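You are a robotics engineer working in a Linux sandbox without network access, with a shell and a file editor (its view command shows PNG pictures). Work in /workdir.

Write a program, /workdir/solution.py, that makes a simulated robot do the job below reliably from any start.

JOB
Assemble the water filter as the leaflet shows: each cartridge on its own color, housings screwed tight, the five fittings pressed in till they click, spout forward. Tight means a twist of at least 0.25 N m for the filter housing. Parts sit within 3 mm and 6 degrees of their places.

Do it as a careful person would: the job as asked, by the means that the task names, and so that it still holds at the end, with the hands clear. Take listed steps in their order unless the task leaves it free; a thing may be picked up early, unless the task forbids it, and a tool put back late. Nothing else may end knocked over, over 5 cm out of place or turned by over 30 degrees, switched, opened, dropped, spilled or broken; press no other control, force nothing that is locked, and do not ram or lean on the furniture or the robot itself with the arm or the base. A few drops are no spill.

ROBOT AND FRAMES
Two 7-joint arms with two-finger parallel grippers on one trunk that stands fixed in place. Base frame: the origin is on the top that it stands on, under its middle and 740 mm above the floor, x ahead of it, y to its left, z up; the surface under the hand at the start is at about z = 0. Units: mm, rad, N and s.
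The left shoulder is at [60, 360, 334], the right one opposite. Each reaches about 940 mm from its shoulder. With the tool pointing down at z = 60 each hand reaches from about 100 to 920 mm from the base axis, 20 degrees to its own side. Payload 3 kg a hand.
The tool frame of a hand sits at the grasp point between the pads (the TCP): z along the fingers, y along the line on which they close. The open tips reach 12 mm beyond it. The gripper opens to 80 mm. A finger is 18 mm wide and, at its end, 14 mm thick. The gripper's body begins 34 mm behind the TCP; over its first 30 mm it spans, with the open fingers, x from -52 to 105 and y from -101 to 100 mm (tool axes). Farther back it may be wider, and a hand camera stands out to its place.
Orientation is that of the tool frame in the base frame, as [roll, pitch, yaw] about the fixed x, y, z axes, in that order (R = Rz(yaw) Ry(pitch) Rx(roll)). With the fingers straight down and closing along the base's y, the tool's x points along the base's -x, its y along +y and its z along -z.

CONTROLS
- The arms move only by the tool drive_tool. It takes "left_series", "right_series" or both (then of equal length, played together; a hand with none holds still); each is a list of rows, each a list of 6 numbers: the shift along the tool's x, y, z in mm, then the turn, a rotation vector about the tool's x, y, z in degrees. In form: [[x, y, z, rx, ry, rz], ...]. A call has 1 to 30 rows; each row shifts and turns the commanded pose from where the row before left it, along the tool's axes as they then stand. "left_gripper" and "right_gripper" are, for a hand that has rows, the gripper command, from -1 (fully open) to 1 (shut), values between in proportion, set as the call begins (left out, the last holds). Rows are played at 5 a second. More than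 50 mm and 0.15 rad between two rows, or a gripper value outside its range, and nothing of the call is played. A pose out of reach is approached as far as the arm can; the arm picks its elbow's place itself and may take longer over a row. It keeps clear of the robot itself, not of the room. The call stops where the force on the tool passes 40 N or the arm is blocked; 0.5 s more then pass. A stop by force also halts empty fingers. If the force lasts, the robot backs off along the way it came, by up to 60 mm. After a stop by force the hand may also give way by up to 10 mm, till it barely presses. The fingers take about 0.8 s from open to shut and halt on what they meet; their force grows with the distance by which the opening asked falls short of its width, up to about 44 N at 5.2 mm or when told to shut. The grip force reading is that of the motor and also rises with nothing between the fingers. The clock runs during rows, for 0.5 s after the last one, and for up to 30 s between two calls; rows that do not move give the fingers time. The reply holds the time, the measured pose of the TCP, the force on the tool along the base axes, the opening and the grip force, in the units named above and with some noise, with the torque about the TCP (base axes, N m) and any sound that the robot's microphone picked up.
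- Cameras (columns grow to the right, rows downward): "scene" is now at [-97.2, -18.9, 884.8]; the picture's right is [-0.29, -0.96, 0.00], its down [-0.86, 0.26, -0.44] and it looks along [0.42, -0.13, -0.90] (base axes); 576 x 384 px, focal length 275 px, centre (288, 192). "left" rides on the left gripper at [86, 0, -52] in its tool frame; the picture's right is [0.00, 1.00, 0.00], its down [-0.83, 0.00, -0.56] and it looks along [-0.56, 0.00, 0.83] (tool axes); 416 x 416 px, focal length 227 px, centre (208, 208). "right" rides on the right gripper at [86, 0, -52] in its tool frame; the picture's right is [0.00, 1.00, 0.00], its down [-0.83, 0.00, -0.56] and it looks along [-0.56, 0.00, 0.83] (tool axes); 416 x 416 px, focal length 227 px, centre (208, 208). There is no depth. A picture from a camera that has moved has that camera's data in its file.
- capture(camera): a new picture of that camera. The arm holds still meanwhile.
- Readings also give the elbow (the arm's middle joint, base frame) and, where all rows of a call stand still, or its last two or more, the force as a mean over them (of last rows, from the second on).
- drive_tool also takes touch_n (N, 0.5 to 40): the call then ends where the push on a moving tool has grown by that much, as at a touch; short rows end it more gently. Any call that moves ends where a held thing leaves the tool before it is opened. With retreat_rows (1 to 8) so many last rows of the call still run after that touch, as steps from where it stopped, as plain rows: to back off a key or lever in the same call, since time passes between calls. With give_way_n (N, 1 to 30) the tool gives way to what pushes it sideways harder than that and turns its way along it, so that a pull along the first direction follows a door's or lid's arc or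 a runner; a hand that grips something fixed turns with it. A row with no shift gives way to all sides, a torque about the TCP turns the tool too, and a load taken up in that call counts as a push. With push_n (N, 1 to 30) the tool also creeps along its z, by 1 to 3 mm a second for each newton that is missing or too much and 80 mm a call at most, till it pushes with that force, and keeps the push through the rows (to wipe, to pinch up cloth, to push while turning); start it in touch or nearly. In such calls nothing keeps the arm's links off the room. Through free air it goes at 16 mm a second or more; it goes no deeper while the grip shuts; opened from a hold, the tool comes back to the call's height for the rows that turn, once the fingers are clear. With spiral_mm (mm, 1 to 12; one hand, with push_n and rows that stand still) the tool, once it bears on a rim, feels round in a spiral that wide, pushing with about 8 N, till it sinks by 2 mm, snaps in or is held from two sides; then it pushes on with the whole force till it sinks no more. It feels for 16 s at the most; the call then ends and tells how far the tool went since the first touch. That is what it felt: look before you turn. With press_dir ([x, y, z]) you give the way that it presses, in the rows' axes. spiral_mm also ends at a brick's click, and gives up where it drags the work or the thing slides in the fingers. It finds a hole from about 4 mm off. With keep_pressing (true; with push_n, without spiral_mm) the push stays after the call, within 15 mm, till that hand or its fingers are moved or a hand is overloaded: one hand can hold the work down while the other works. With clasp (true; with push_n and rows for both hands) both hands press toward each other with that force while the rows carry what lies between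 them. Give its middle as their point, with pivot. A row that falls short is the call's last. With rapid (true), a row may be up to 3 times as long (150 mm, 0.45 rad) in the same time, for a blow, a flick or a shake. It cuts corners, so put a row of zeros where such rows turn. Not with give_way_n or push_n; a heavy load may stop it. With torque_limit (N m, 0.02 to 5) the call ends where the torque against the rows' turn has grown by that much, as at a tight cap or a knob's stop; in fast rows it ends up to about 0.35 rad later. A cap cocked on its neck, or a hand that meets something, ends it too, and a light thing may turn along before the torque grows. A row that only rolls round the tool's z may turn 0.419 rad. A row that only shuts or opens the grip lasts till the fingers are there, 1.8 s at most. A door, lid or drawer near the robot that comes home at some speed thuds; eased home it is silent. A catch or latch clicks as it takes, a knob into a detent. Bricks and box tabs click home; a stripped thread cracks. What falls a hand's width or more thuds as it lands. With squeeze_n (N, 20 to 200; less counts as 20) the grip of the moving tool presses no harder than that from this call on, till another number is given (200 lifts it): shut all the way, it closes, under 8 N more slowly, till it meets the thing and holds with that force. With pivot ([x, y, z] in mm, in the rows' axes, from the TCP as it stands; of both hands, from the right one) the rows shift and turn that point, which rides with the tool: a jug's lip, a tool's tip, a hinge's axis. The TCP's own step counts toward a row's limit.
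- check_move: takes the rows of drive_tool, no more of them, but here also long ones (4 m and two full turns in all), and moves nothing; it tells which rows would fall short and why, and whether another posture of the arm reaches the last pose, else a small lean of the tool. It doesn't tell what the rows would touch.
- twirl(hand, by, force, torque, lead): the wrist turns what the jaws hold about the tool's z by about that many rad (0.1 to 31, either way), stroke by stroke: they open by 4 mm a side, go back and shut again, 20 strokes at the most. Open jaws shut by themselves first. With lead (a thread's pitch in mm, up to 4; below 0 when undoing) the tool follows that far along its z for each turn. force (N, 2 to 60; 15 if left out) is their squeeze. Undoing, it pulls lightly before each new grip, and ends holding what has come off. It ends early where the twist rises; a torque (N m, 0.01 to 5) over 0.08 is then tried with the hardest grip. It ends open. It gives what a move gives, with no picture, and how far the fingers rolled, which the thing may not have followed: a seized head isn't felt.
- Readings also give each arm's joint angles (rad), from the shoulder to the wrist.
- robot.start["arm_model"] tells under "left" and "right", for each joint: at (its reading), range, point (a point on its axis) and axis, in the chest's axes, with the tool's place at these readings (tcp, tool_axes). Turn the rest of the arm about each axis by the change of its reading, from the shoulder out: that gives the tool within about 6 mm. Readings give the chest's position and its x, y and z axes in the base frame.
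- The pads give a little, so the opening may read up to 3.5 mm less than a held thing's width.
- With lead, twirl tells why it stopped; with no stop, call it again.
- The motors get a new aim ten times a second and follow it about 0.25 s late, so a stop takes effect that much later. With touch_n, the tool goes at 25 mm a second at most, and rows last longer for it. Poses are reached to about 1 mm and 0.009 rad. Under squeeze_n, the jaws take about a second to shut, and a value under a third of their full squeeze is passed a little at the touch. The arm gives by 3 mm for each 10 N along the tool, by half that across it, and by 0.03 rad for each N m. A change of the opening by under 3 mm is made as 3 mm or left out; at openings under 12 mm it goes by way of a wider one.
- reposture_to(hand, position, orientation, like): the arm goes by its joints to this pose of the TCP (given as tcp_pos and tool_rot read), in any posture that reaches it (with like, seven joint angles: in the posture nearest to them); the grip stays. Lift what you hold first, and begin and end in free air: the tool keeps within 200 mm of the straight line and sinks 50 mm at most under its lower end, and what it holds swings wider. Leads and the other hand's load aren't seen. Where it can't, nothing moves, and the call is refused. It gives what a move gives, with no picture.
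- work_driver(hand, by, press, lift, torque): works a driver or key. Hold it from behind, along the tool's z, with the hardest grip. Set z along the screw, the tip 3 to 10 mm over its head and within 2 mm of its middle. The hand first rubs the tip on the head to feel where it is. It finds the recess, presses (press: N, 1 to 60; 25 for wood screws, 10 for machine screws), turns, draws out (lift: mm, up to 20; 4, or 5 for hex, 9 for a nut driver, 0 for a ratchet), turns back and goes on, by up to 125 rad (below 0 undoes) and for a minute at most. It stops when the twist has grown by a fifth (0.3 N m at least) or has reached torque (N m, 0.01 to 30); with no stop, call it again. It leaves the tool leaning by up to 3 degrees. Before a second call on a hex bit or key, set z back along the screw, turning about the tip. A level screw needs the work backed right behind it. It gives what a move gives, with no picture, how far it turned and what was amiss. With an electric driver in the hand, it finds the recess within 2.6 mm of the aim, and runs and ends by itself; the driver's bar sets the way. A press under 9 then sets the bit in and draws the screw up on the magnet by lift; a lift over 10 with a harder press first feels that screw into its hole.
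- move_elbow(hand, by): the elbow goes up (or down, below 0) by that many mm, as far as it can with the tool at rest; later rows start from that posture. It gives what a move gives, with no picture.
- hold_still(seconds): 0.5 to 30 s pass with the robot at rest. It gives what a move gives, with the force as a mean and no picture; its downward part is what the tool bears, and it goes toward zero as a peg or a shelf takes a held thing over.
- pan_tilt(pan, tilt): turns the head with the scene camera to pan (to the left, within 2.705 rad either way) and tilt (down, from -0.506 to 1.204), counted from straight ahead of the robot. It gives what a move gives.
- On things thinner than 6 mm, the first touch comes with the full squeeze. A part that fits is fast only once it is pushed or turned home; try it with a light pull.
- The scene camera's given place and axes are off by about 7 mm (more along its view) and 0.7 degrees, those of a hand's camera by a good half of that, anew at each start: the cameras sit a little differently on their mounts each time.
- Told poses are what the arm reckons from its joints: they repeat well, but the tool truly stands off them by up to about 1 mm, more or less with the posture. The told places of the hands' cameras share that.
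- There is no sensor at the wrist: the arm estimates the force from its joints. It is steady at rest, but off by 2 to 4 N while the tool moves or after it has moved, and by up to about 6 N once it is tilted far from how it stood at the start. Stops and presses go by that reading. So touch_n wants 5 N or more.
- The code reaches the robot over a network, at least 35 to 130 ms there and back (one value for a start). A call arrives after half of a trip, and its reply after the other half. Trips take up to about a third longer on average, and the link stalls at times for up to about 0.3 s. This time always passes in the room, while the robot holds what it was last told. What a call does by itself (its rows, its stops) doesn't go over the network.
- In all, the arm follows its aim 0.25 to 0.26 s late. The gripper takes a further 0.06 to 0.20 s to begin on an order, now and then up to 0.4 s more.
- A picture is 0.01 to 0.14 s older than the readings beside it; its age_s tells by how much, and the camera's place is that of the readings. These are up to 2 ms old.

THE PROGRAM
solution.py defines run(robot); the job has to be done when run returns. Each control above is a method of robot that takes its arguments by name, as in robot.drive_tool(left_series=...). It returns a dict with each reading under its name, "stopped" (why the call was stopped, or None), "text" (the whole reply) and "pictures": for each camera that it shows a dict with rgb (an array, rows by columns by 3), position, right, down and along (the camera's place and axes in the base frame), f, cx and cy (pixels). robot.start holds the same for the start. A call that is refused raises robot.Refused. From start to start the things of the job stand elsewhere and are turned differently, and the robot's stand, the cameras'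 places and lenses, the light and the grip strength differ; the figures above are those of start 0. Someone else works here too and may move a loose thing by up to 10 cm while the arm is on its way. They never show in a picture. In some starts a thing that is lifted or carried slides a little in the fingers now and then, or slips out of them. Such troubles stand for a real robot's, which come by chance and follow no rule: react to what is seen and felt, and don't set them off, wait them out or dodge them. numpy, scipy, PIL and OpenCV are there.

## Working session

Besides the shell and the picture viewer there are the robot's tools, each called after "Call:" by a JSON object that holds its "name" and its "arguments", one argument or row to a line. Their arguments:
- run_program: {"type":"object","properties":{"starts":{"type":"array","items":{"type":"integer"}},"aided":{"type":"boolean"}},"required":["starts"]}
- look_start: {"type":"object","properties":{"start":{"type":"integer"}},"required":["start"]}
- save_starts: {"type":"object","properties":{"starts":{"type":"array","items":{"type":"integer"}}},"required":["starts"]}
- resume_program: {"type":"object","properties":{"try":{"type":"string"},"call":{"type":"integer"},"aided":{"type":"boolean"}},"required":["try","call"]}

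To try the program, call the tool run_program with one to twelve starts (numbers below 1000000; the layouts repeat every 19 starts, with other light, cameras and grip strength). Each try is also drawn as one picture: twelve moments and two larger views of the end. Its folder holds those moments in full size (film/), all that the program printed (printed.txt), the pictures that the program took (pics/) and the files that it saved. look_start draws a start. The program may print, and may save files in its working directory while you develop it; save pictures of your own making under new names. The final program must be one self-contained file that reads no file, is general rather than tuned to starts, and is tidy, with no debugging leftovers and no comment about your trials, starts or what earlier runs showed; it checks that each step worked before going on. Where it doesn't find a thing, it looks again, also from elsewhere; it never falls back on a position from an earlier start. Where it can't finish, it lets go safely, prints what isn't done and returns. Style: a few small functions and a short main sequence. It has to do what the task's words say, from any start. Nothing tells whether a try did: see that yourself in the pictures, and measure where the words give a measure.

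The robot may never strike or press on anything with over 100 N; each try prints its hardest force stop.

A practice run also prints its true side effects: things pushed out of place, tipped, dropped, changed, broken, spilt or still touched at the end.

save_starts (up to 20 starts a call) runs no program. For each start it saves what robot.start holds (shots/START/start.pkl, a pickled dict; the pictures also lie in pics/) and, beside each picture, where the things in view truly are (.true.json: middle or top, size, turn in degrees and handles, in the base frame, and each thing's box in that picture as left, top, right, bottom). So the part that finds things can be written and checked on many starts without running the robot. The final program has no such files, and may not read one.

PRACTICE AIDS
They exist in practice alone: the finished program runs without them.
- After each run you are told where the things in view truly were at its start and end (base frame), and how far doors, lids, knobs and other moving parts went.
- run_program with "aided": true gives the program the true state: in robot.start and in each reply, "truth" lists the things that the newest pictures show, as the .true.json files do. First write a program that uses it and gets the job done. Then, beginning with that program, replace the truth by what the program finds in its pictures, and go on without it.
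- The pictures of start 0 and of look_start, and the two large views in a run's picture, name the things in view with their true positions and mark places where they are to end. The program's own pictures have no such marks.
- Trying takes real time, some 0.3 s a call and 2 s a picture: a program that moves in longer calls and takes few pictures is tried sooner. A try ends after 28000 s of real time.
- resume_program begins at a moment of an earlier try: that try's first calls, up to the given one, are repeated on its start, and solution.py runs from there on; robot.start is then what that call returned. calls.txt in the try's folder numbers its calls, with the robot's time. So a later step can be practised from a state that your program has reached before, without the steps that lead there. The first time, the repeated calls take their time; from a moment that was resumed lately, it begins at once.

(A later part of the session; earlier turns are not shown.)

```bash
cd /workdir; python3 -c "
import pickle
d=pickle.load(open('shots/0/start.pkl','rb'))
for k,v in d.items():
    if k!='pictures': print(k,v)
print({k:(v if k!='rgb' else v.shape) for k,v in d['pictures']['left'].items()})
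for s in range(19):
    d=pickle.load(open(f'shots/{s}/start.pkl','rb'))
    print(s,d['left_tcp_pos'],d['right_tcp_pos'],d['chest position'],d['pictures']['scene']['position'],[round(d['pictures'][c]['f']) for c in ('scene','left','right')],d['head pan, tilt'])
"
```

```text
stopped None
text time: 0.0
left_tcp_pos: [604.2, -30.7, 274.3]
left_tool_rot: [3.14, -0.002, 3.141]
left_ft_force: [0.0, 0.0, 0.0]
left_wrist_torque: [0.0, 0.0, 0.0]
left_opening: 80.0
left_grasp_force: 0.0
left_joint angles: [0.553, 0.422, 0.082, 1.639, -0.038, 1.084, 0.646]
left_elbow: [229.9, 246.9, 588.9]
right_tcp_pos: [307.7, -458.0, 330.9]
right_tool_rot: [-3.14, 0.0, 3.141]
right_ft_force: [0.0, 0.0, 0.0]
right_wrist_torque: [0.0, 0.0, 0.0]
right_opening: 80.0
right_grasp_force: 0.0
right_joint angles: [0.091, -1.042, -0.41, 2.843, -0.365, 1.319, -0.03]
right_elbow: [-171.0, -414.1, 559.0]
chest position: [0.2, 0.0, 334.1]
chest axes: [[1.0, 0.0, 0.0], [0.0, 1.0, 0.0], [0.0, 0.0, 1.0]]
head pan, tilt: [-0.293, 1.115]
time 0.0
left_tcp_pos [604.2, -30.7, 274.3]
left_tool_rot [3.14, -0.002, 3.141]
left_ft_force [0.0, 0.0, 0.0]
left_wrist_torque [0.0, 0.0, 0.0]
left_opening 80.0
left_grasp_force 0.0
left_joint angles [0.553, 0.422, 0.082, 1.639, -0.038, 1.084, 0.646]
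left_elbow [229.9, 246.9, 588.9]
right_tcp_pos [307.7, -458.0, 330.9]
right_tool_rot [-3.14, 0.0, 3.141]
right_ft_force [0.0, 0.0, 0.0]
right_wrist_torque [0.0, 0.0, 0.0]
right_opening 80.0
right_grasp_force 0.0
right_joint angles [0.091, -1.042, -0.41, 2.843, -0.365, 1.319, -0.03]
right_elbow [-171.0, -414.1, 559.0]
chest position [0.2, 0.0, 334.1]
chest axes [[1.0, 0.0, 0.0], [0.0, 1.0, 0.0], [0.0, 0.0, 1.0]]
head pan, tilt [-0.293, 1.115]
arm_model {'left': {'at': [0.55344, 0.4222, 0.08151, 1.63869, -0.03787, 1.08385, 0.64612], 'range': [[-2.86234, 2.86234], [-1.72788, 1.72788], [-2.86234, 2.86234], [0.10472, 3.03687], [-2.86234, 2.86234], [-0.57596, 3.12414], [-3.64774, 2.07694]], 'point': [[60.0, 360.0, 0.0], [60.0, 360.0, 0.0], [170.1, 292.0, 288.3], [230.4, 246.8, 254.6], [534.1, 22.0, 147.2], [534.1, 22.0, 147.2], [604.3, -30.8, 40.1]], 'axis': [[0.0, 0.0, -1.0], [0.5256, 0.8508, 0.0], [-0.3485, 0.2153, -0.9122], [0.587, 0.8089, -0.0334], [-0.7054, 0.5312, 0.4692], [0.6016, 0.7988, 0.0], [0.0011, -0.0009, 1.0]], 'slides': [False, False, False, False, False, False, False], 'tcp': [604.1, -30.7, -59.9], 'tool_axes': [[-1.0, -0.0006, 0.0011], [-0.0006, 1.0, 0.0009], [-0.0011, 0.0009, -1.0]]}, 'right': {'at': [0.09128, -1.04126, -0.40998, 2.84262, -0.36442, 1.3186, -0.03002], 'range': [[-2.86234, 2.86234], [-1.72788, 1.72788], [-2.86234, 2.86234], [0.10472, 3.03687], [-2.86234, 2.86234], [-0.57596, 3.12414], [-3.64774, 2.07694]], 'point': [[60.0, -360.0, 0.0], [60.0, -360.0, 0.0], [-211.6, -384.9, 159.7], [-170.5, -414.1, 225.0], [219.5, -455.2, 203.8], [219.5, -455.2, 203.8], [307.5, -458.0, 96.8]], 'axis': [[0.0, 0.0, 1.0], [-0.0912, 0.9958, 0.0], [-0.8594, -0.0787, 0.5052], [0.1168, 0.9317, 0.3439], [0.9679, -0.0292, -0.2496], [0.0299, 0.9996, -0.0012], [-0.0001,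 -0.0012, -1.0]], 'slides': [False, False, False, False, False, False, False], 'tcp': [307.5, -458.1, -3.2], 'tool_axes': [[-1.0, -0.0002, 0.0001], [-0.0002, 1.0, -0.0012], [-0.0001, -0.0012, -1.0]]}}
{'position': array([518. , -30.6, 327.3]), 'right': array([-9.0e-04,  1.0e+00,  1.3e-03]), 'down': array([ 0.8274, -0.    ,  0.5618]), 'along': array([ 0.5618,  0.0016, -0.8274]), 'f': 226.6, 'cx': 208.0, 'cy': 208.0, 'age_s': 0.048, 'rgb': (416, 416, 3)}
0 [604.2, -30.7, 274.3] [307.7, -458.0, 330.9] [0.2, 0.0, 334.1] [-97.2 -18.9 884.8] [275, 227, 227] [-0.293, 1.115]
1 [484.7, 431.3, 287.2] [577.4, -101.8, 258.9] [0.0, -0.1, 334.2] [-94.1  15.4 886.7] [266, 227, 227] [0.23, 1.087]
2 [497.9, 451.0, 293.0] [672.8, -31.2, 324.9] [-0.3, 0.1, 334.1] [-95.5   9.  884.4] [222, 227, 227] [0.138, 1.121]
3 [467.6, 482.8, 360.5] [586.5, -17.9, 328.5] [0.2, -0.0, 334.0] [-96.   14.2 883.5] [218, 227, 227] [0.22, 1.122]
4 [544.5, 272.4, 327.9] [482.2, -206.3, 341.4] [-0.0, -0.1, 334.1] [-9.380e+01  1.000e-01  8.853e+02] [220, 227, 227] [0.002, 1.108]
5 [452.7, 496.7, 314.7] [556.1, 21.5, 301.7] [0.0, -0.0, 334.0] [-97.3  14.6 883.7] [289, 227, 227] [0.229, 1.133]
6 [488.3, 387.0, 275.4] [583.0, -66.6, 349.1] [-0.1, -0.1, 334.1] [-97.   16.6 884.5] [258, 227, 227] [0.258, 1.122]
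7 [489.7, 460.0, 316.6] [601.5, -23.0, 254.8] [0.0, 0.2, 334.0] [-94.   11.4 886. ] [299, 227, 227] [0.171, 1.098]
8 [355.4, 402.3, 293.9] [517.3, -4.4, 271.4] [-0.1, -0.0, 334.0] [-97.7  16.3 883.8] [255, 227, 227] [0.257, 1.131]
9 [481.9, 356.5, 329.4] [554.3, -48.1, 314.4] [-0.0, 0.1, 334.2] [-99.1  21.4 884. ] [265, 227, 227] [0.337, 1.129]
10 [495.2, 454.7, 268.2] [478.8, -77.9, 351.5] [-0.0, -0.1, 333.9] [-95.2  13.8 885.4] [228, 227, 227] [0.209, 1.107]
11 [554.4, 75.8, 351.4] [541.7, -406.7, 266.3] [0.0, 0.0, 334.0] [-93.2  -9.5 886.4] [291, 227, 227] [-0.141, 1.091]
12 [467.8, 366.2, 326.7] [622.7, 6.4, 299.3] [0.0, 0.1, 333.9] [-97.1  19.1 885. ] [281, 227, 227] [0.295, 1.114]
13 [618.2, 259.5, 358.5] [579.8, -228.9, 330.9] [-0.0, -0.0, 333.9] [-90.8  -4.  888.2] [230, 227, 227] [-0.058, 1.066]
14 [517.0, 243.7, 302.6] [671.1, -164.3, 289.8] [0.2, -0.1, 333.9] [-91.5  -1.9 887.4] [228, 227, 227] [-0.028, 1.077]
15 [600.1, -29.5, 289.0] [396.5, -384.2, 310.0] [0.1, 0.2, 333.9] [-92.5  -3.8 886.5] [242, 227, 227] [-0.056, 1.089]
16 [555.6, -68.3, 336.9] [379.8, -437.0, 348.5] [0.2, 0.0, 334.1] [-91.7 -18.5 889.5] [292, 227, 227] [-0.264, 1.047]
17 [629.7, -70.5, 294.1] [375.2, -557.6, 298.7] [0.1, 0.2, 333.9] [-93.5 -16.4 887.2] [272, 227, 227] [-0.241, 1.079]
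18 [553.1, 367.7, 332.6] [543.2, -135.5, 276.0] [0.1, -0.1, 333.9] [-94.8   1.1 884.5] [257, 227, 227] [0.017, 1.121]
```

View /workdir/v/sc1.png

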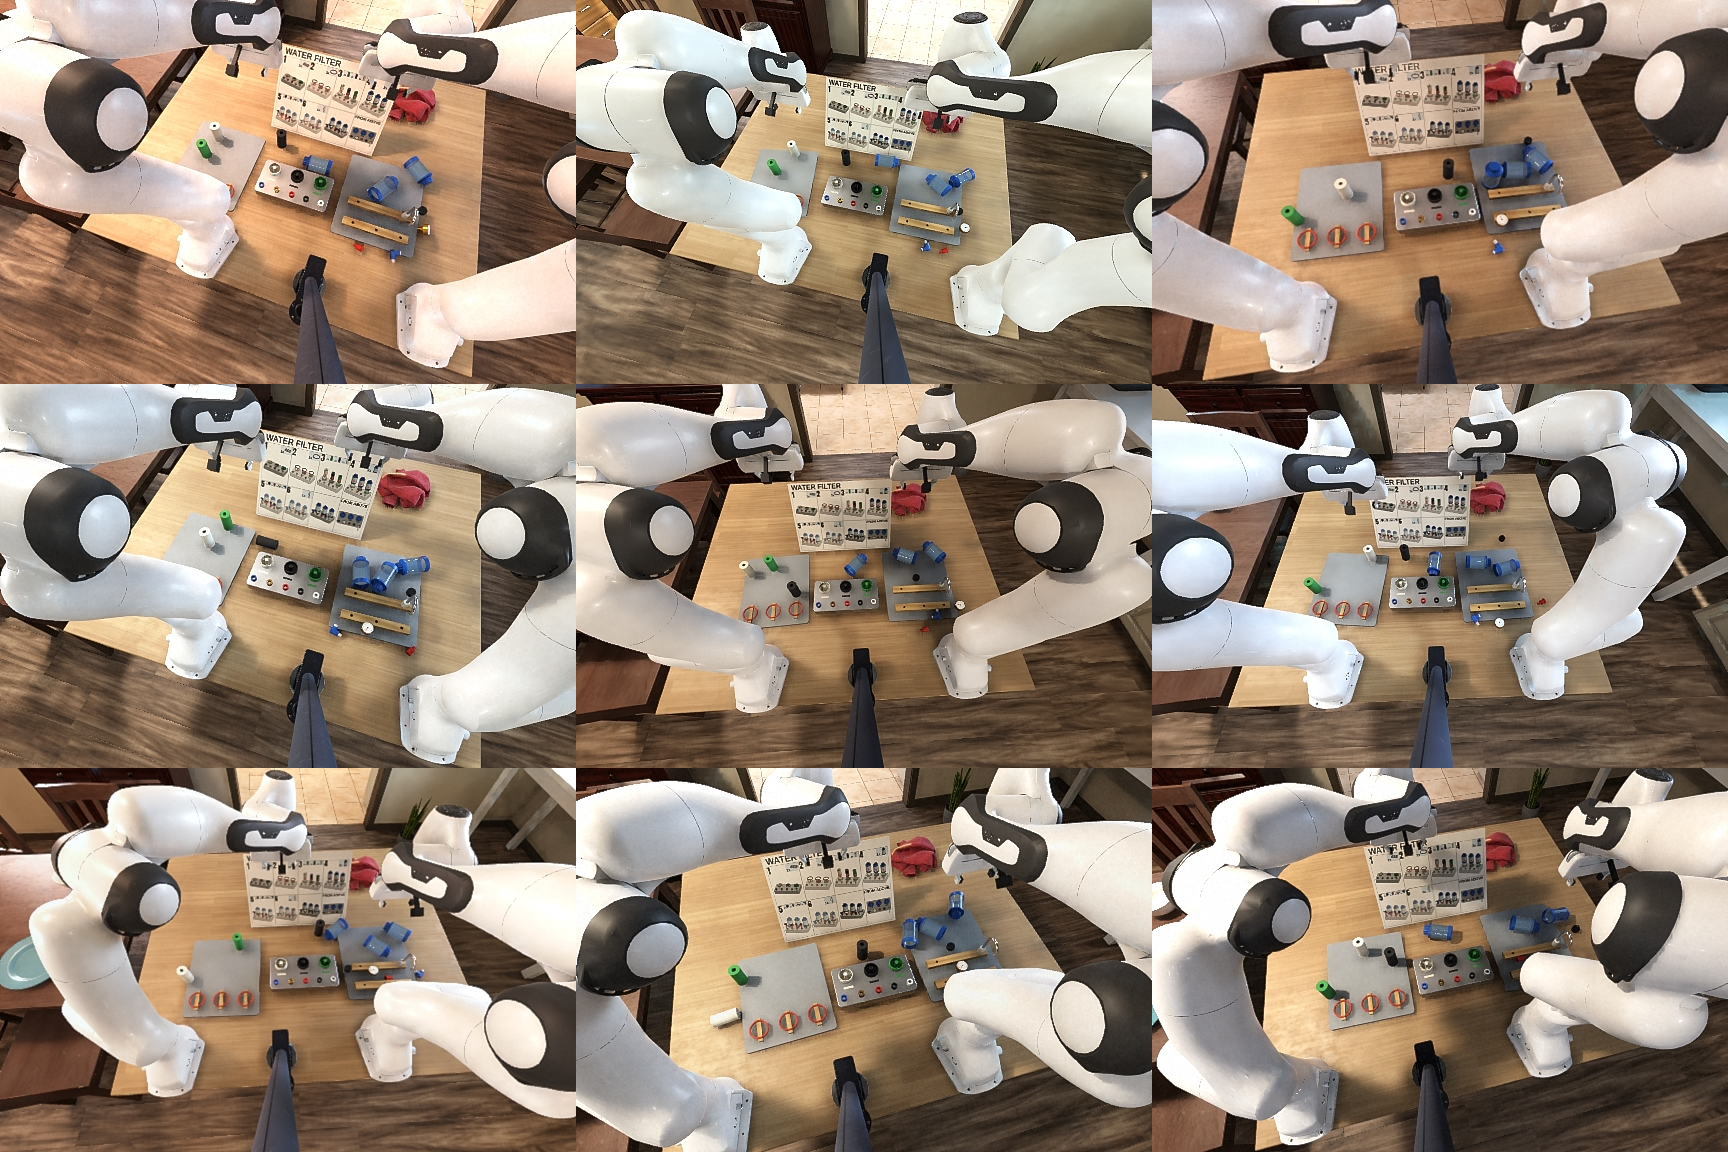

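```bash
cd /workdir; cat > solution.py <<'EOF'
import numpy as np, json, pickle
from scipy.spatial.transform import Rotation as Rot

def Rdown(yaw=0., pitch=0.):
    return Rot.from_euler('z',yaw,degrees=True).as_matrix()@Rot.from_euler('y',pitch,degrees=True).as_matrix()@np.diag([-1.,1,-1])

def run(robot):
    st={'r':robot.start}
    def pose(h):
        r=st['r']; return np.array(r[h+'_tcp_pos']),Rot.from_euler('xyz',r[h+'_tool_rot']).as_matrix()
    def move(h,p,R,**kw):
        p0,R0=pose(h); p=np.array(p,float)
        rv=Rot.from_matrix(R0.T@R).as_rotvec()
        n=int(max(1,np.ceil(np.linalg.norm(p-p0)/40),np.ceil(np.linalg.norm(rv)/.13)))
        rows=[]
        for i in range(n):
            Ri=R0@Rot.from_rotvec(rv*i/n).as_matrix()
            rows.append(list(Ri.T@(p-p0)/n)+list(np.degrees(rv/n)))
        rows+= [[0]*6]
        st['r']=robot.drive_tool(**{h+'_series':rows},**kw)
        print(st['r']['text'], list(st['r']['pictures']))
    def cap(c):
        r=robot.capture(camera=c); print(r.keys()); 
        if 'truth' in r: print(r['truth'])
    print(robot.start.get('truth'))
    print(dir(robot))
    move('left',[480,430,330],Rdown())
    move('right',[450,-100,330],Rdown())
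    for y in (50,150,250):
        move('right',[480,y,260],Rdown(0,-10)); cap('right')
    for y in (250,150,50):
        move('right',[500,y,150],Rdown(0,-20)); cap('right')
    move('right',[400,50,200],Rdown()); 
    for y in (70,150,230):
        move('right',[310,y,120],Rdown()); cap('right')
    move('right',[310,150,200],Rdown()); cap('right')
    move('right',[310,-150,200],Rdown()); cap('right')
    cap('scene')
EOF
```

```text
(no output)
```

Call:
{"name": "run_program", "arguments": {
  "starts": [10],
  "aided": true
}}

```text
start 10: the program ran to its end; ended at 23 s after 26 calls; force stops 1, the hardest at 40 N; side effects: none; picture: runs/002_start10/film.png
truly, at the start (base frame, mm): sediment cartridge middle [464.0, 478.0, 49.0], turned 161.0 degrees; carbon cartridge middle [476.0, 233.0, 39.0], turned -179.0 degrees; mineral cartridge middle [352.0, 525.0, 49.0], turned 168.0 degrees; filter housing middle [506.0, 49.0, 29.0], turned -86.0 degrees; filter housing middle [430.0, -183.0, 39.0], turned -33.0 degrees; filter housing middle [479.0, -279.0, 38.0], turned 38.0 degrees; inlet elbow middle [161.0, -162.0, 9.0], turned -63.0 degrees; pressure gauge middle [260.0, -304.0, 18.0], turned 66.0 degrees; flush stopper middle [157.0, -234.0, 9.0], turned 177.0 degrees; tap knob middle [325.0, -279.0, 26.0], turned 86.0 degrees; filter spout middle [294.0, -240.0, 74.0], turned -90.0 degrees; gray rib board middle [317.0, 490.0, 9.0], turned -81.0 degrees; gray peg board middle [355.0, -155.0, 13.0], turned -90.0 degrees; water filter leaflet middle [645.0, 150.0, 133.0], turned -90.0 degrees; filter base middle [305.0, 150.0, 32.0], turned -90.0 degrees
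truly, at the end (base frame, mm): sediment cartridge middle [464.0, 478.0, 49.0], turned 161.0 degrees; carbon cartridge middle [476.0, 233.0, 39.0], turned -179.0 degrees; mineral cartridge middle [352.0, 525.0, 49.0], turned 168.0 degrees; filter housing middle [506.0, 49.0, 29.0], turned -86.0 degrees; filter housing middle [430.0, -183.0, 39.0], turned -33.0 degrees; filter housing middle [479.0, -279.0, 38.0], turned 38.0 degrees; inlet elbow middle [161.0, -162.0, 9.0], turned -63.0 degrees; pressure gauge middle [260.0, -304.0, 18.0], turned 66.0 degrees; flush stopper middle [157.0, -234.0, 9.0], turned 177.0 degrees; tap knob middle [325.0, -279.0, 26.0], turned 86.0 degrees; filter spout middle [294.0, -240.0, 74.0], turned -90.0 degrees; gray peg board middle [355.0, -155.0, 13.0], turned -90.0 degrees; filter base middle [305.0, 150.0, 32.0], turned -90.0 degrees; gray rib board middle [317.0, 490.0, 9.0], turned -81.0 degrees; water filter leaflet middle [645.0, 150.0, 133.0], turned -90.0 degrees
': [0.0, 63.0]}, {'name': 'gray rib board', 'centre': [317.0, 490.0, 9.0], 'size': [280.0, 330.0, 18.0], 'yaw': -81.0, 'tilt': 0, 'foot_top_z': [0.0, 18.0]}, {'name': 'water filter leaflet', 'centre': [645.0, 150.0, 133.0], 'size': [420.0, 193.0, 265.0], 'yaw': -90.0, 'tilt': 0, 'foot_top_z': [0.0, 265.0]}]
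dict_keys(['stopped', 'text', 'taken', 'truth', 'pictures'])
[{'name': 'sediment cartridge', 'centre': [464.0, 478.0, 49.0], 'size': [38.0, 38.0, 78.0], 'yaw': 161.0, 'tilt': 0, 'foot_top_z': [10.0, 88.0]}, {'name': 'carbon cartridge', 'centre': [476.0, 233.0, 39.0], 'size': [38.0, 38.0, 78.0], 'yaw': -179.0, 'tilt': 0, 'foot_top_z': [0.0, 78.0]}, {'name': 'mineral cartridge', 'centre': [352.0, 525.0, 49.0], 'size': [38.0, 38.0, 78.0], 'yaw': 168.0, 'tilt': 0, 'foot_top_z': [10.0, 88.0]}, {'name': 'filter housing', 'centre': [506.0, 49.0, 29.0], 'size': [57.0, 57.0, 105.0], 'yaw': -86.0, 'tilt': 90, 'foot_top_z': [0.0, 57.0]}, {'name': 'filter housing', 'centre': [430.0, -183.0, 39.0], 'size': [57.0, 57.0, 105.0], 'yaw': -33.0, 'tilt': 90, 'foot_top_z': [0.0, 77.0]}, {'name': 'filter housing', 'centre': [479.0, -279.0, 38.0], 'size': [57.0, 57.0, 105.0], 'yaw': 38.0, 'tilt': 89, 'foot_top_z': [4.0, 72.0]}, {'name': 'inlet elbow', 'centre': [161.0, -162.0, 9.0], 'size': [34.0, 18.0, 41.0], 'yaw': -63.0, 'tilt': 90, 'foot_top_z': [-1.0, 18.0]}, {'name': 'pressure gauge', 'centre': [260.0, -304.0, 18.0], 'size': [38.0, 38.0, 35.0], 'yaw': 66.0, 'tilt': 0, 'foot_top_z': [0.0, 35.0]}, {'name': 'flush stopper', 'centre': [157.0, -234.0, 9.0], 'size': [22.0, 22.0, 32.0], 'yaw': 177.0, 'tilt': 83, 'foot_top_z': [-6.0, 24.0]}, {'name': 'tap knob', 'centre': [325.0, -279.0, 26.0], 'size': [30.0, 30.0, 32.0], 'yaw': 86.0, 'tilt': 0, 'foot_top_z': [10.0, 42.0]}, {'name': 'filter spout', 'centre': [294.0, -240.0, 74.0], 'size': [19.0, 66.0, 122.0], 'yaw': -90.0, 'tilt': 2, 'foot_top_z': [12.0, 136.0]}, {'name': 'gray peg board', 'centre': [355.0, -155.0, 13.0], 'size': [280.0, 330.0, 26.0], 'yaw': -90.0, 'tilt': 0, 'foot_top_z': [0.0, 26.0]}, {'name': 'filter base', 'centre': [305.0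, 150.0, 32.0], 'size': [260.0, 136.0, 63.0], 'yaw': -90.0, 'tilt': 0, 'foot_top_z': [0.0, 63.0]}, {'name': 'gray rib board', 'centre': [317.0, 490.0, 9.0], 'size': [280.0, 330.0, 18.0], 'yaw': -81.0, 'tilt': 0, 'foot_top_z': [0.0, 18.0]}, {'name': 'water filter leaflet', 'centre': [645.0, 150.0, 133.0], 'size': [420.0, 193.0, 265.0], 'yaw': -90.0, 'tilt': 0, 'foot_top_z': [0.0, 265.0]}]
```

Call:
{"name": "look_start", "arguments": {
  "start": 9
}}

```text
time: 0.0
left_tcp_pos: [481.9, 356.5, 329.4]
left_tool_rot: [3.141, 0.002, 3.141]
left_ft_force: [0.0, 0.0, 0.0]
left_wrist_torque: [0.0, 0.0, 0.0]
left_opening: 79.9
left_grasp_force: 0.1
left_joint angles: [-0.005, -0.379, 0.014, 2.477, 0.005, 1.042, 0.005]
left_elbow: [20.0, 359.1, 658.0]
right_tcp_pos: [554.3, -48.1, 314.4]
right_tool_rot: [3.141, 0.0, -3.14]
right_ft_force: [0.0, 0.0, 0.0]
right_wrist_torque: [0.0, 0.0, 0.0]
right_opening: 79.9
right_grasp_force: 0.0
right_joint angles: [0.487, 0.126, 0.079, 1.958, -0.01, 1.058, 0.571]
right_elbow: [164.0, -297.9, 636.9]
chest position: [-0.0, 0.1, 334.2]
chest axes: [[1.0, 0.0, 0.0], [0.0, 1.0, 0.0], [0.0, 0.0, 1.0]]
head pan, tilt: [0.337, 1.129]
pictures: runs/003_start9/pics/000_scene.png, runs/003_start9/pics/000_right.png, runs/003_start9/pics/000_left.png
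```

```bash
cd /workdir; ls runs/002_start10 runs/002_start10/*/; cat runs/002_start10/calls.txt | cut -c1-200; grep -v "^\[{" runs/002_start10/printed.txt | head -70 | cut -c1-300; grep -n -i "stop" runs/002_start10/printed.txt | cut -c1-200 | grep -v dict_keys | grep -v "name"
```

```text
runs/002_start10:
calls.txt
film
film.png
pics
printed.txt
solution.py

runs/002_start10/film/:
00_0s.png
01_6s.png
02_6s.png
03_11s.png
04_11s.png
05_17s.png
06_17s.png
07_23s.png
08_23s.png
09_23s.png
10_23s.png
11_23s.png

runs/002_start10/pics/:
000_left.json
000_left.png
000_right.json
000_right.png
000_scene.json
000_scene.png
004_right.json
004_right.png
007_right.json
007_right.png
009_right.json
009_right.png
011_right.json
011_right.png
014_right.json
014_right.png
016_right.json
016_right.png
019_right.json
019_right.png
022_right.json
022_right.png
024_right.json
024_right.png
026_right.json
026_right.png
029_right.json
029_right.png
030_scene.json
030_scene.png
1 1.2 s drive_tool
2 2.5 s drive_tool
3 4.5 s drive_tool
4 4.5 s capture
5 6.2 s drive_tool
6 6.3 s capture
7 8.2 s drive_tool
8 8.3 s capture
9 9.7 s drive_tool
10 9.8 s capture
11 11.2 s drive_tool
12 11.3 s capture
13 12.8 s drive_tool
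14 12.9 s capture
15 14.3 s drive_tool
16 15.9 s drive_tool
17 16.1 s capture
18 17.4 s drive_tool
19 17.5 s capture
20 18.9 s drive_tool
21 19.0 s capture
22 20.4 s drive_tool
23 20.6 s capture
24 23.0 s drive_tool
25 23.1 s capture
26 23.2 s capture
['Refused', '__class__', '__copy__', '__deepcopy__', '__delattr__', '__dict__', '__dir__', '__doc__', '__eq__', '__firstlineno__', '__format__', '__ge__', '__getattr__', '__getattribute__', '__getstate__', '__gt__', '__hash__', '__init__', '__init_subclass__', '__le__', '__lt__', '__module__', '__ne
time: 1.2
left_tcp_pos: [479.6, 430.0, 330.2]
left_tool_rot: [-3.141, 0.002, -3.14]
left_ft_force: [-1.5, 1.2, 1.5]
left_wrist_torque: [0.12, -0.37, -0.17]
left_opening: 79.9
left_grasp_force: 0.1
left_joint angles: [-0.183, -0.368, 0.017, 2.464, 0.007, 1.042, -0.169]
left_elbow: [24.2, 352.0, 658.9]
right_tcp_pos: [478.7, -77.8, 351.4]
right_tool_rot: [3.141, 0.0, -3.141]
right_ft_force: [-0.2, -0.3, 0.2]
right_wrist_torque: [0.04, -0.04, 0.04]
right_opening: 79.9
right_grasp_force: 0.2
right_joint angles: [1.197, -0.169, -0.578, 2.18, -0.103, 1.107, 0.672]
right_elbow: [107.1, -362.9, 657.0]
left joints allow a turn about the tool's z of: [4.363, -2.967]
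chest position: [-0.0, -0.1, 333.9]
chest axes: [[1.0, 0.0, 0.0], [0.0, 1.0, 0.0], [0.0, 0.0, 1.0]]
head pan, tilt: [0.209, 1.107] []
time: 2.5
left_tcp_pos: [479.8, 429.9, 330.0]
left_tool_rot: [-3.141, 0.002, -3.14]
left_ft_force: [-1.0, 1.1, 0.9]
left_wrist_torque: [0.13, -0.28, -0.14]
left_opening: 79.9
left_grasp_force: 0.0
left_joint angles: [-0.183, -0.367, 0.017, 2.464, 0.009, 1.042, -0.169]
left_elbow: [25.1, 352.0, 658.9]
right_tcp_pos: [449.8, -100.8, 330.6]
right_tool_rot: [3.141, 0.0, -3.141]
right_ft_force: [-2.5, -0.7, 0.5]
right_wrist_torque: [-0.22, -0.37, -0.05]
right_opening: 79.9
right_grasp_force: 0.0
right_joint angles: [1.168, -0.276, -0.552, 2.332, -0.164, 1.051, 0.716]
right_elbow: [92.8, -394.1, 657.3]
right joints allow a turn about the tool's z of: [1.396, -4.887]
chest position: [-0.0, -0.1, 333.9]
chest axes: [[1.0, 0.0, 0.0], [0.0, 1.0, 0.0], [0.0, 0.0, 1.0]]
head pan, tilt: [0.209, 1.107] []
time: 4.5
left_tcp_pos: [479.8, 430.0, 330.0]
left_tool_rot: [-3.141, 0.002, -3.14]
left_ft_force: [-0.7, 0.9, 0.2]
left_wrist_torque: [0.1, -0.19, -0.21]
left_opening: 79.9
left_grasp_force: 0.0
left_joint angles: [-0.183, -0.367, 0.017, 2.464, 0.009, 1.042, -0.169]
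left_elbow: [25.1, 352.0, 658.9]
right_tcp_pos: [480.0, 50.3, 259.0]
right_tool_rot: [-3.14, 0.178, 3.141]
right_ft_force: [-2.1, -0.4, 0.6]
right_wrist_torque: [0.02, -0.36, 0.04]
right_opening: 79.9
right_grasp_force: 0.0
right_joint angles: [1.229, 0.157, -0.44, 2.122, -0.089, 0.756, 0.86]
right_elbow: [134.2, -256.0, 633.8]
right joints allow a turn about the tool's z of: [1.222, -4.538]
chest position: [-0.0, -0.1, 333.9]
chest axes: [[1.0, 0.0001, 0.0], [-0.0001, 1.0, 0.0], [0.0, 0.0, 1.0]]
head pan, tilt: [0.209, 1.107] []
dict_keys(['stopped', 'text', 'taken', 'truth', 'pictures'])
time: 6.2
left_tcp_pos: [479.7, 430.2, 330.0]
left_tool_rot: [-3.141, 0.002, -3.14]
left_ft_force: [-0.7, 1.2, 0.5]
left_wrist_torque: [0.03, -0.22, -0.18]
112:stops so far: 1, the hardest at 40 N
113:stopped in row 4 (right hand): the force on the tool passed its limit at 40 N (the readings are from after the stop); the commanded pose is now the measured one []
137:stops so far: 1, the hardest at 40 N []
161:stops so far: 1, the hardest at 40 N []
185:stops so far: 1, the hardest at 40 N []
209:stops so far: 1, the hardest at 40 N []
231:stops so far: 1, the hardest at 40 N []
255:stops so far: 1, the hardest at 40 N []
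279:stops so far: 1, the hardest at 40 N []
303:stops so far: 1, the hardest at 40 N []
327:stops so far: 1, the hardest at 40 N []
```

View /workdir/runs/002_start10/film.png

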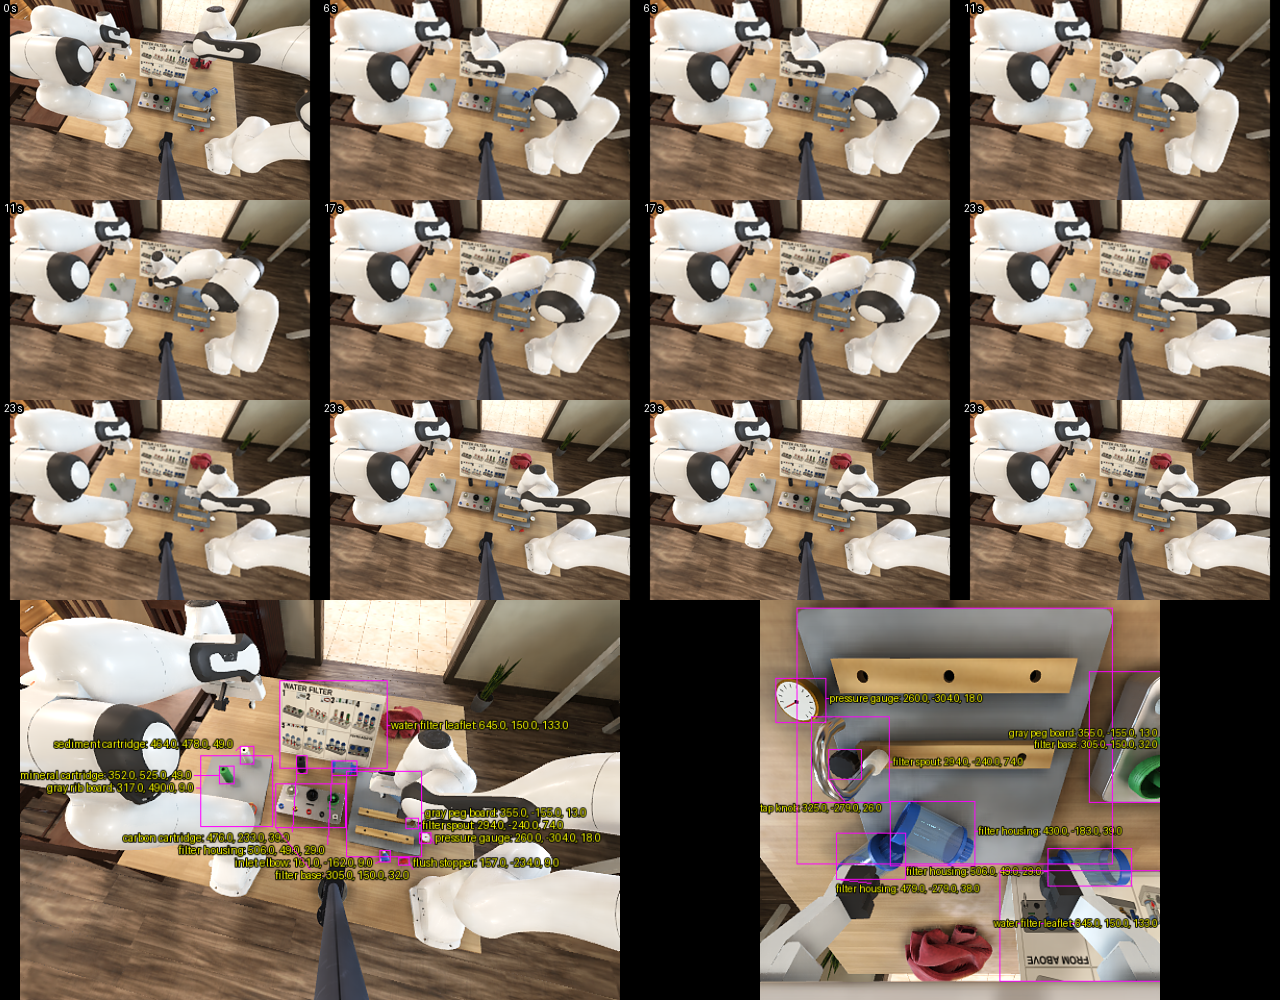

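```bash
cd /workdir; sed -n 66,140p runs/002_start10/printed.txt | grep -v "^\[{" | cut -c1-250 | grep -v "^left\|chest\|head"; cat > mont.py <<'EOF'
import sys,cv2,numpy as np
def mont(files,out,cols=3,scale=1.0,rot=False):
    ims=[]
    for f in files:
        im=cv2.imread(f) if isinstance(f,str) else f
        if rot: im=np.ascontiguousarray(im[::-1,::-1])
        im=cv2.resize(im,None,fx=scale,fy=scale,interpolation=cv2.INTER_CUBIC)
        if isinstance(f,str): cv2.putText(im,f.split('/')[-1],(4,14),0,.5,(0,255,255),1)
        ims.append(im)
    h=max(i.shape[0] for i in ims); w=max(i.shape[1] for i in ims)
    rows=(len(ims)+cols-1)//cols
    M=np.zeros((rows*h,cols*w,3),np.uint8)
    for k,i in enumerate(ims): M[k//cols*h:k//cols*h+i.shape[0],k%cols*w:k%cols*w+i.shape[1]]=i
    cv2.imwrite(out,M)
if __name__=='__main__':
    mont(sys.argv[5:],sys.argv[1],int(sys.argv[2]),float(sys.argv[3]),sys.argv[4]=='1')
EOF
P=runs/002_start10/pics; python3 mont.py v/a.png 3 1.5 1 $P/004_right.png $P/007_right.png $P/009_right.png $P/011_right.png $P/014_right.png $P/016_right.png;  python3 mont.py v/b.png 2 2 1 $P/019_right.png $P/022_right.png $P/024_right.png $P/026_right.png
```

```text
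dict_keys(['stopped', 'text', 'taken', 'truth', 'pictures'])
time: 6.2
right_tcp_pos: [480.3, 150.0, 259.8]
right_tool_rot: [3.14, 0.171, 3.138]
right_ft_force: [-1.2, -1.3, 1.0]
right_wrist_torque: [-0.03, -0.1, 0.07]
right_opening: 79.9
right_grasp_force: 0.1
right_joint angles: [1.285, 0.382, -0.415, 1.812, 0.023, 0.869, 0.892]
right_elbow: [144.9, -189.0, 599.2]
right joints allow a turn about the tool's z of: [1.745, -4.712]
dict_keys(['stopped', 'text', 'taken', 'truth', 'pictures'])
time: 8.2
right_tcp_pos: [479.9, 231.5, 260.6]
right_tool_rot: [-3.14, 0.167, 3.141]
right_ft_force: [-2.0, 0.2, -0.3]
right_wrist_torque: [-0.1, -0.21, 0.18]
right_opening: 79.9
right_grasp_force: 0.1
right_joint angles: [1.096, 0.569, -0.145, 1.475, -0.073, 1.011, 1.014]
right_elbow: [179.9, -153.0, 556.1]
right joints allow a turn about the tool's z of: [1.396, -4.887]
stops so far: 1, the hardest at 40 N
stopped in row 4 (right hand): the force on the tool passed its limit at 40 N (the readings are from after the stop); the commanded pose is now the measured one []
dict_keys(['stopped', 'text', 'taken', 'truth', 'pictures'])
time: 9.7
right_tcp_pos: [500.6, 249.8, 150.1]
right_tool_rot: [-3.138, 0.349, 3.138]
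right_ft_force: [-2.6, -0.2, 0.9]
right_wrist_torque: [-0.29, -0.26, 0.19]
right_opening: 79.9
right_grasp_force: 0.1
right_joint angles: [1.166, 0.766, -0.222, 1.491, -0.218, 0.728, 1.173]
right_elbow: [186.0, -113.0, 505.9]
right joints allow a turn about the tool's z of: [1.396, -5.236]
stops so far: 1, the hardest at 40 N []
dict_keys(['stopped', 'text', 'taken', 'truth', 'pictures'])
time: 11.2
```

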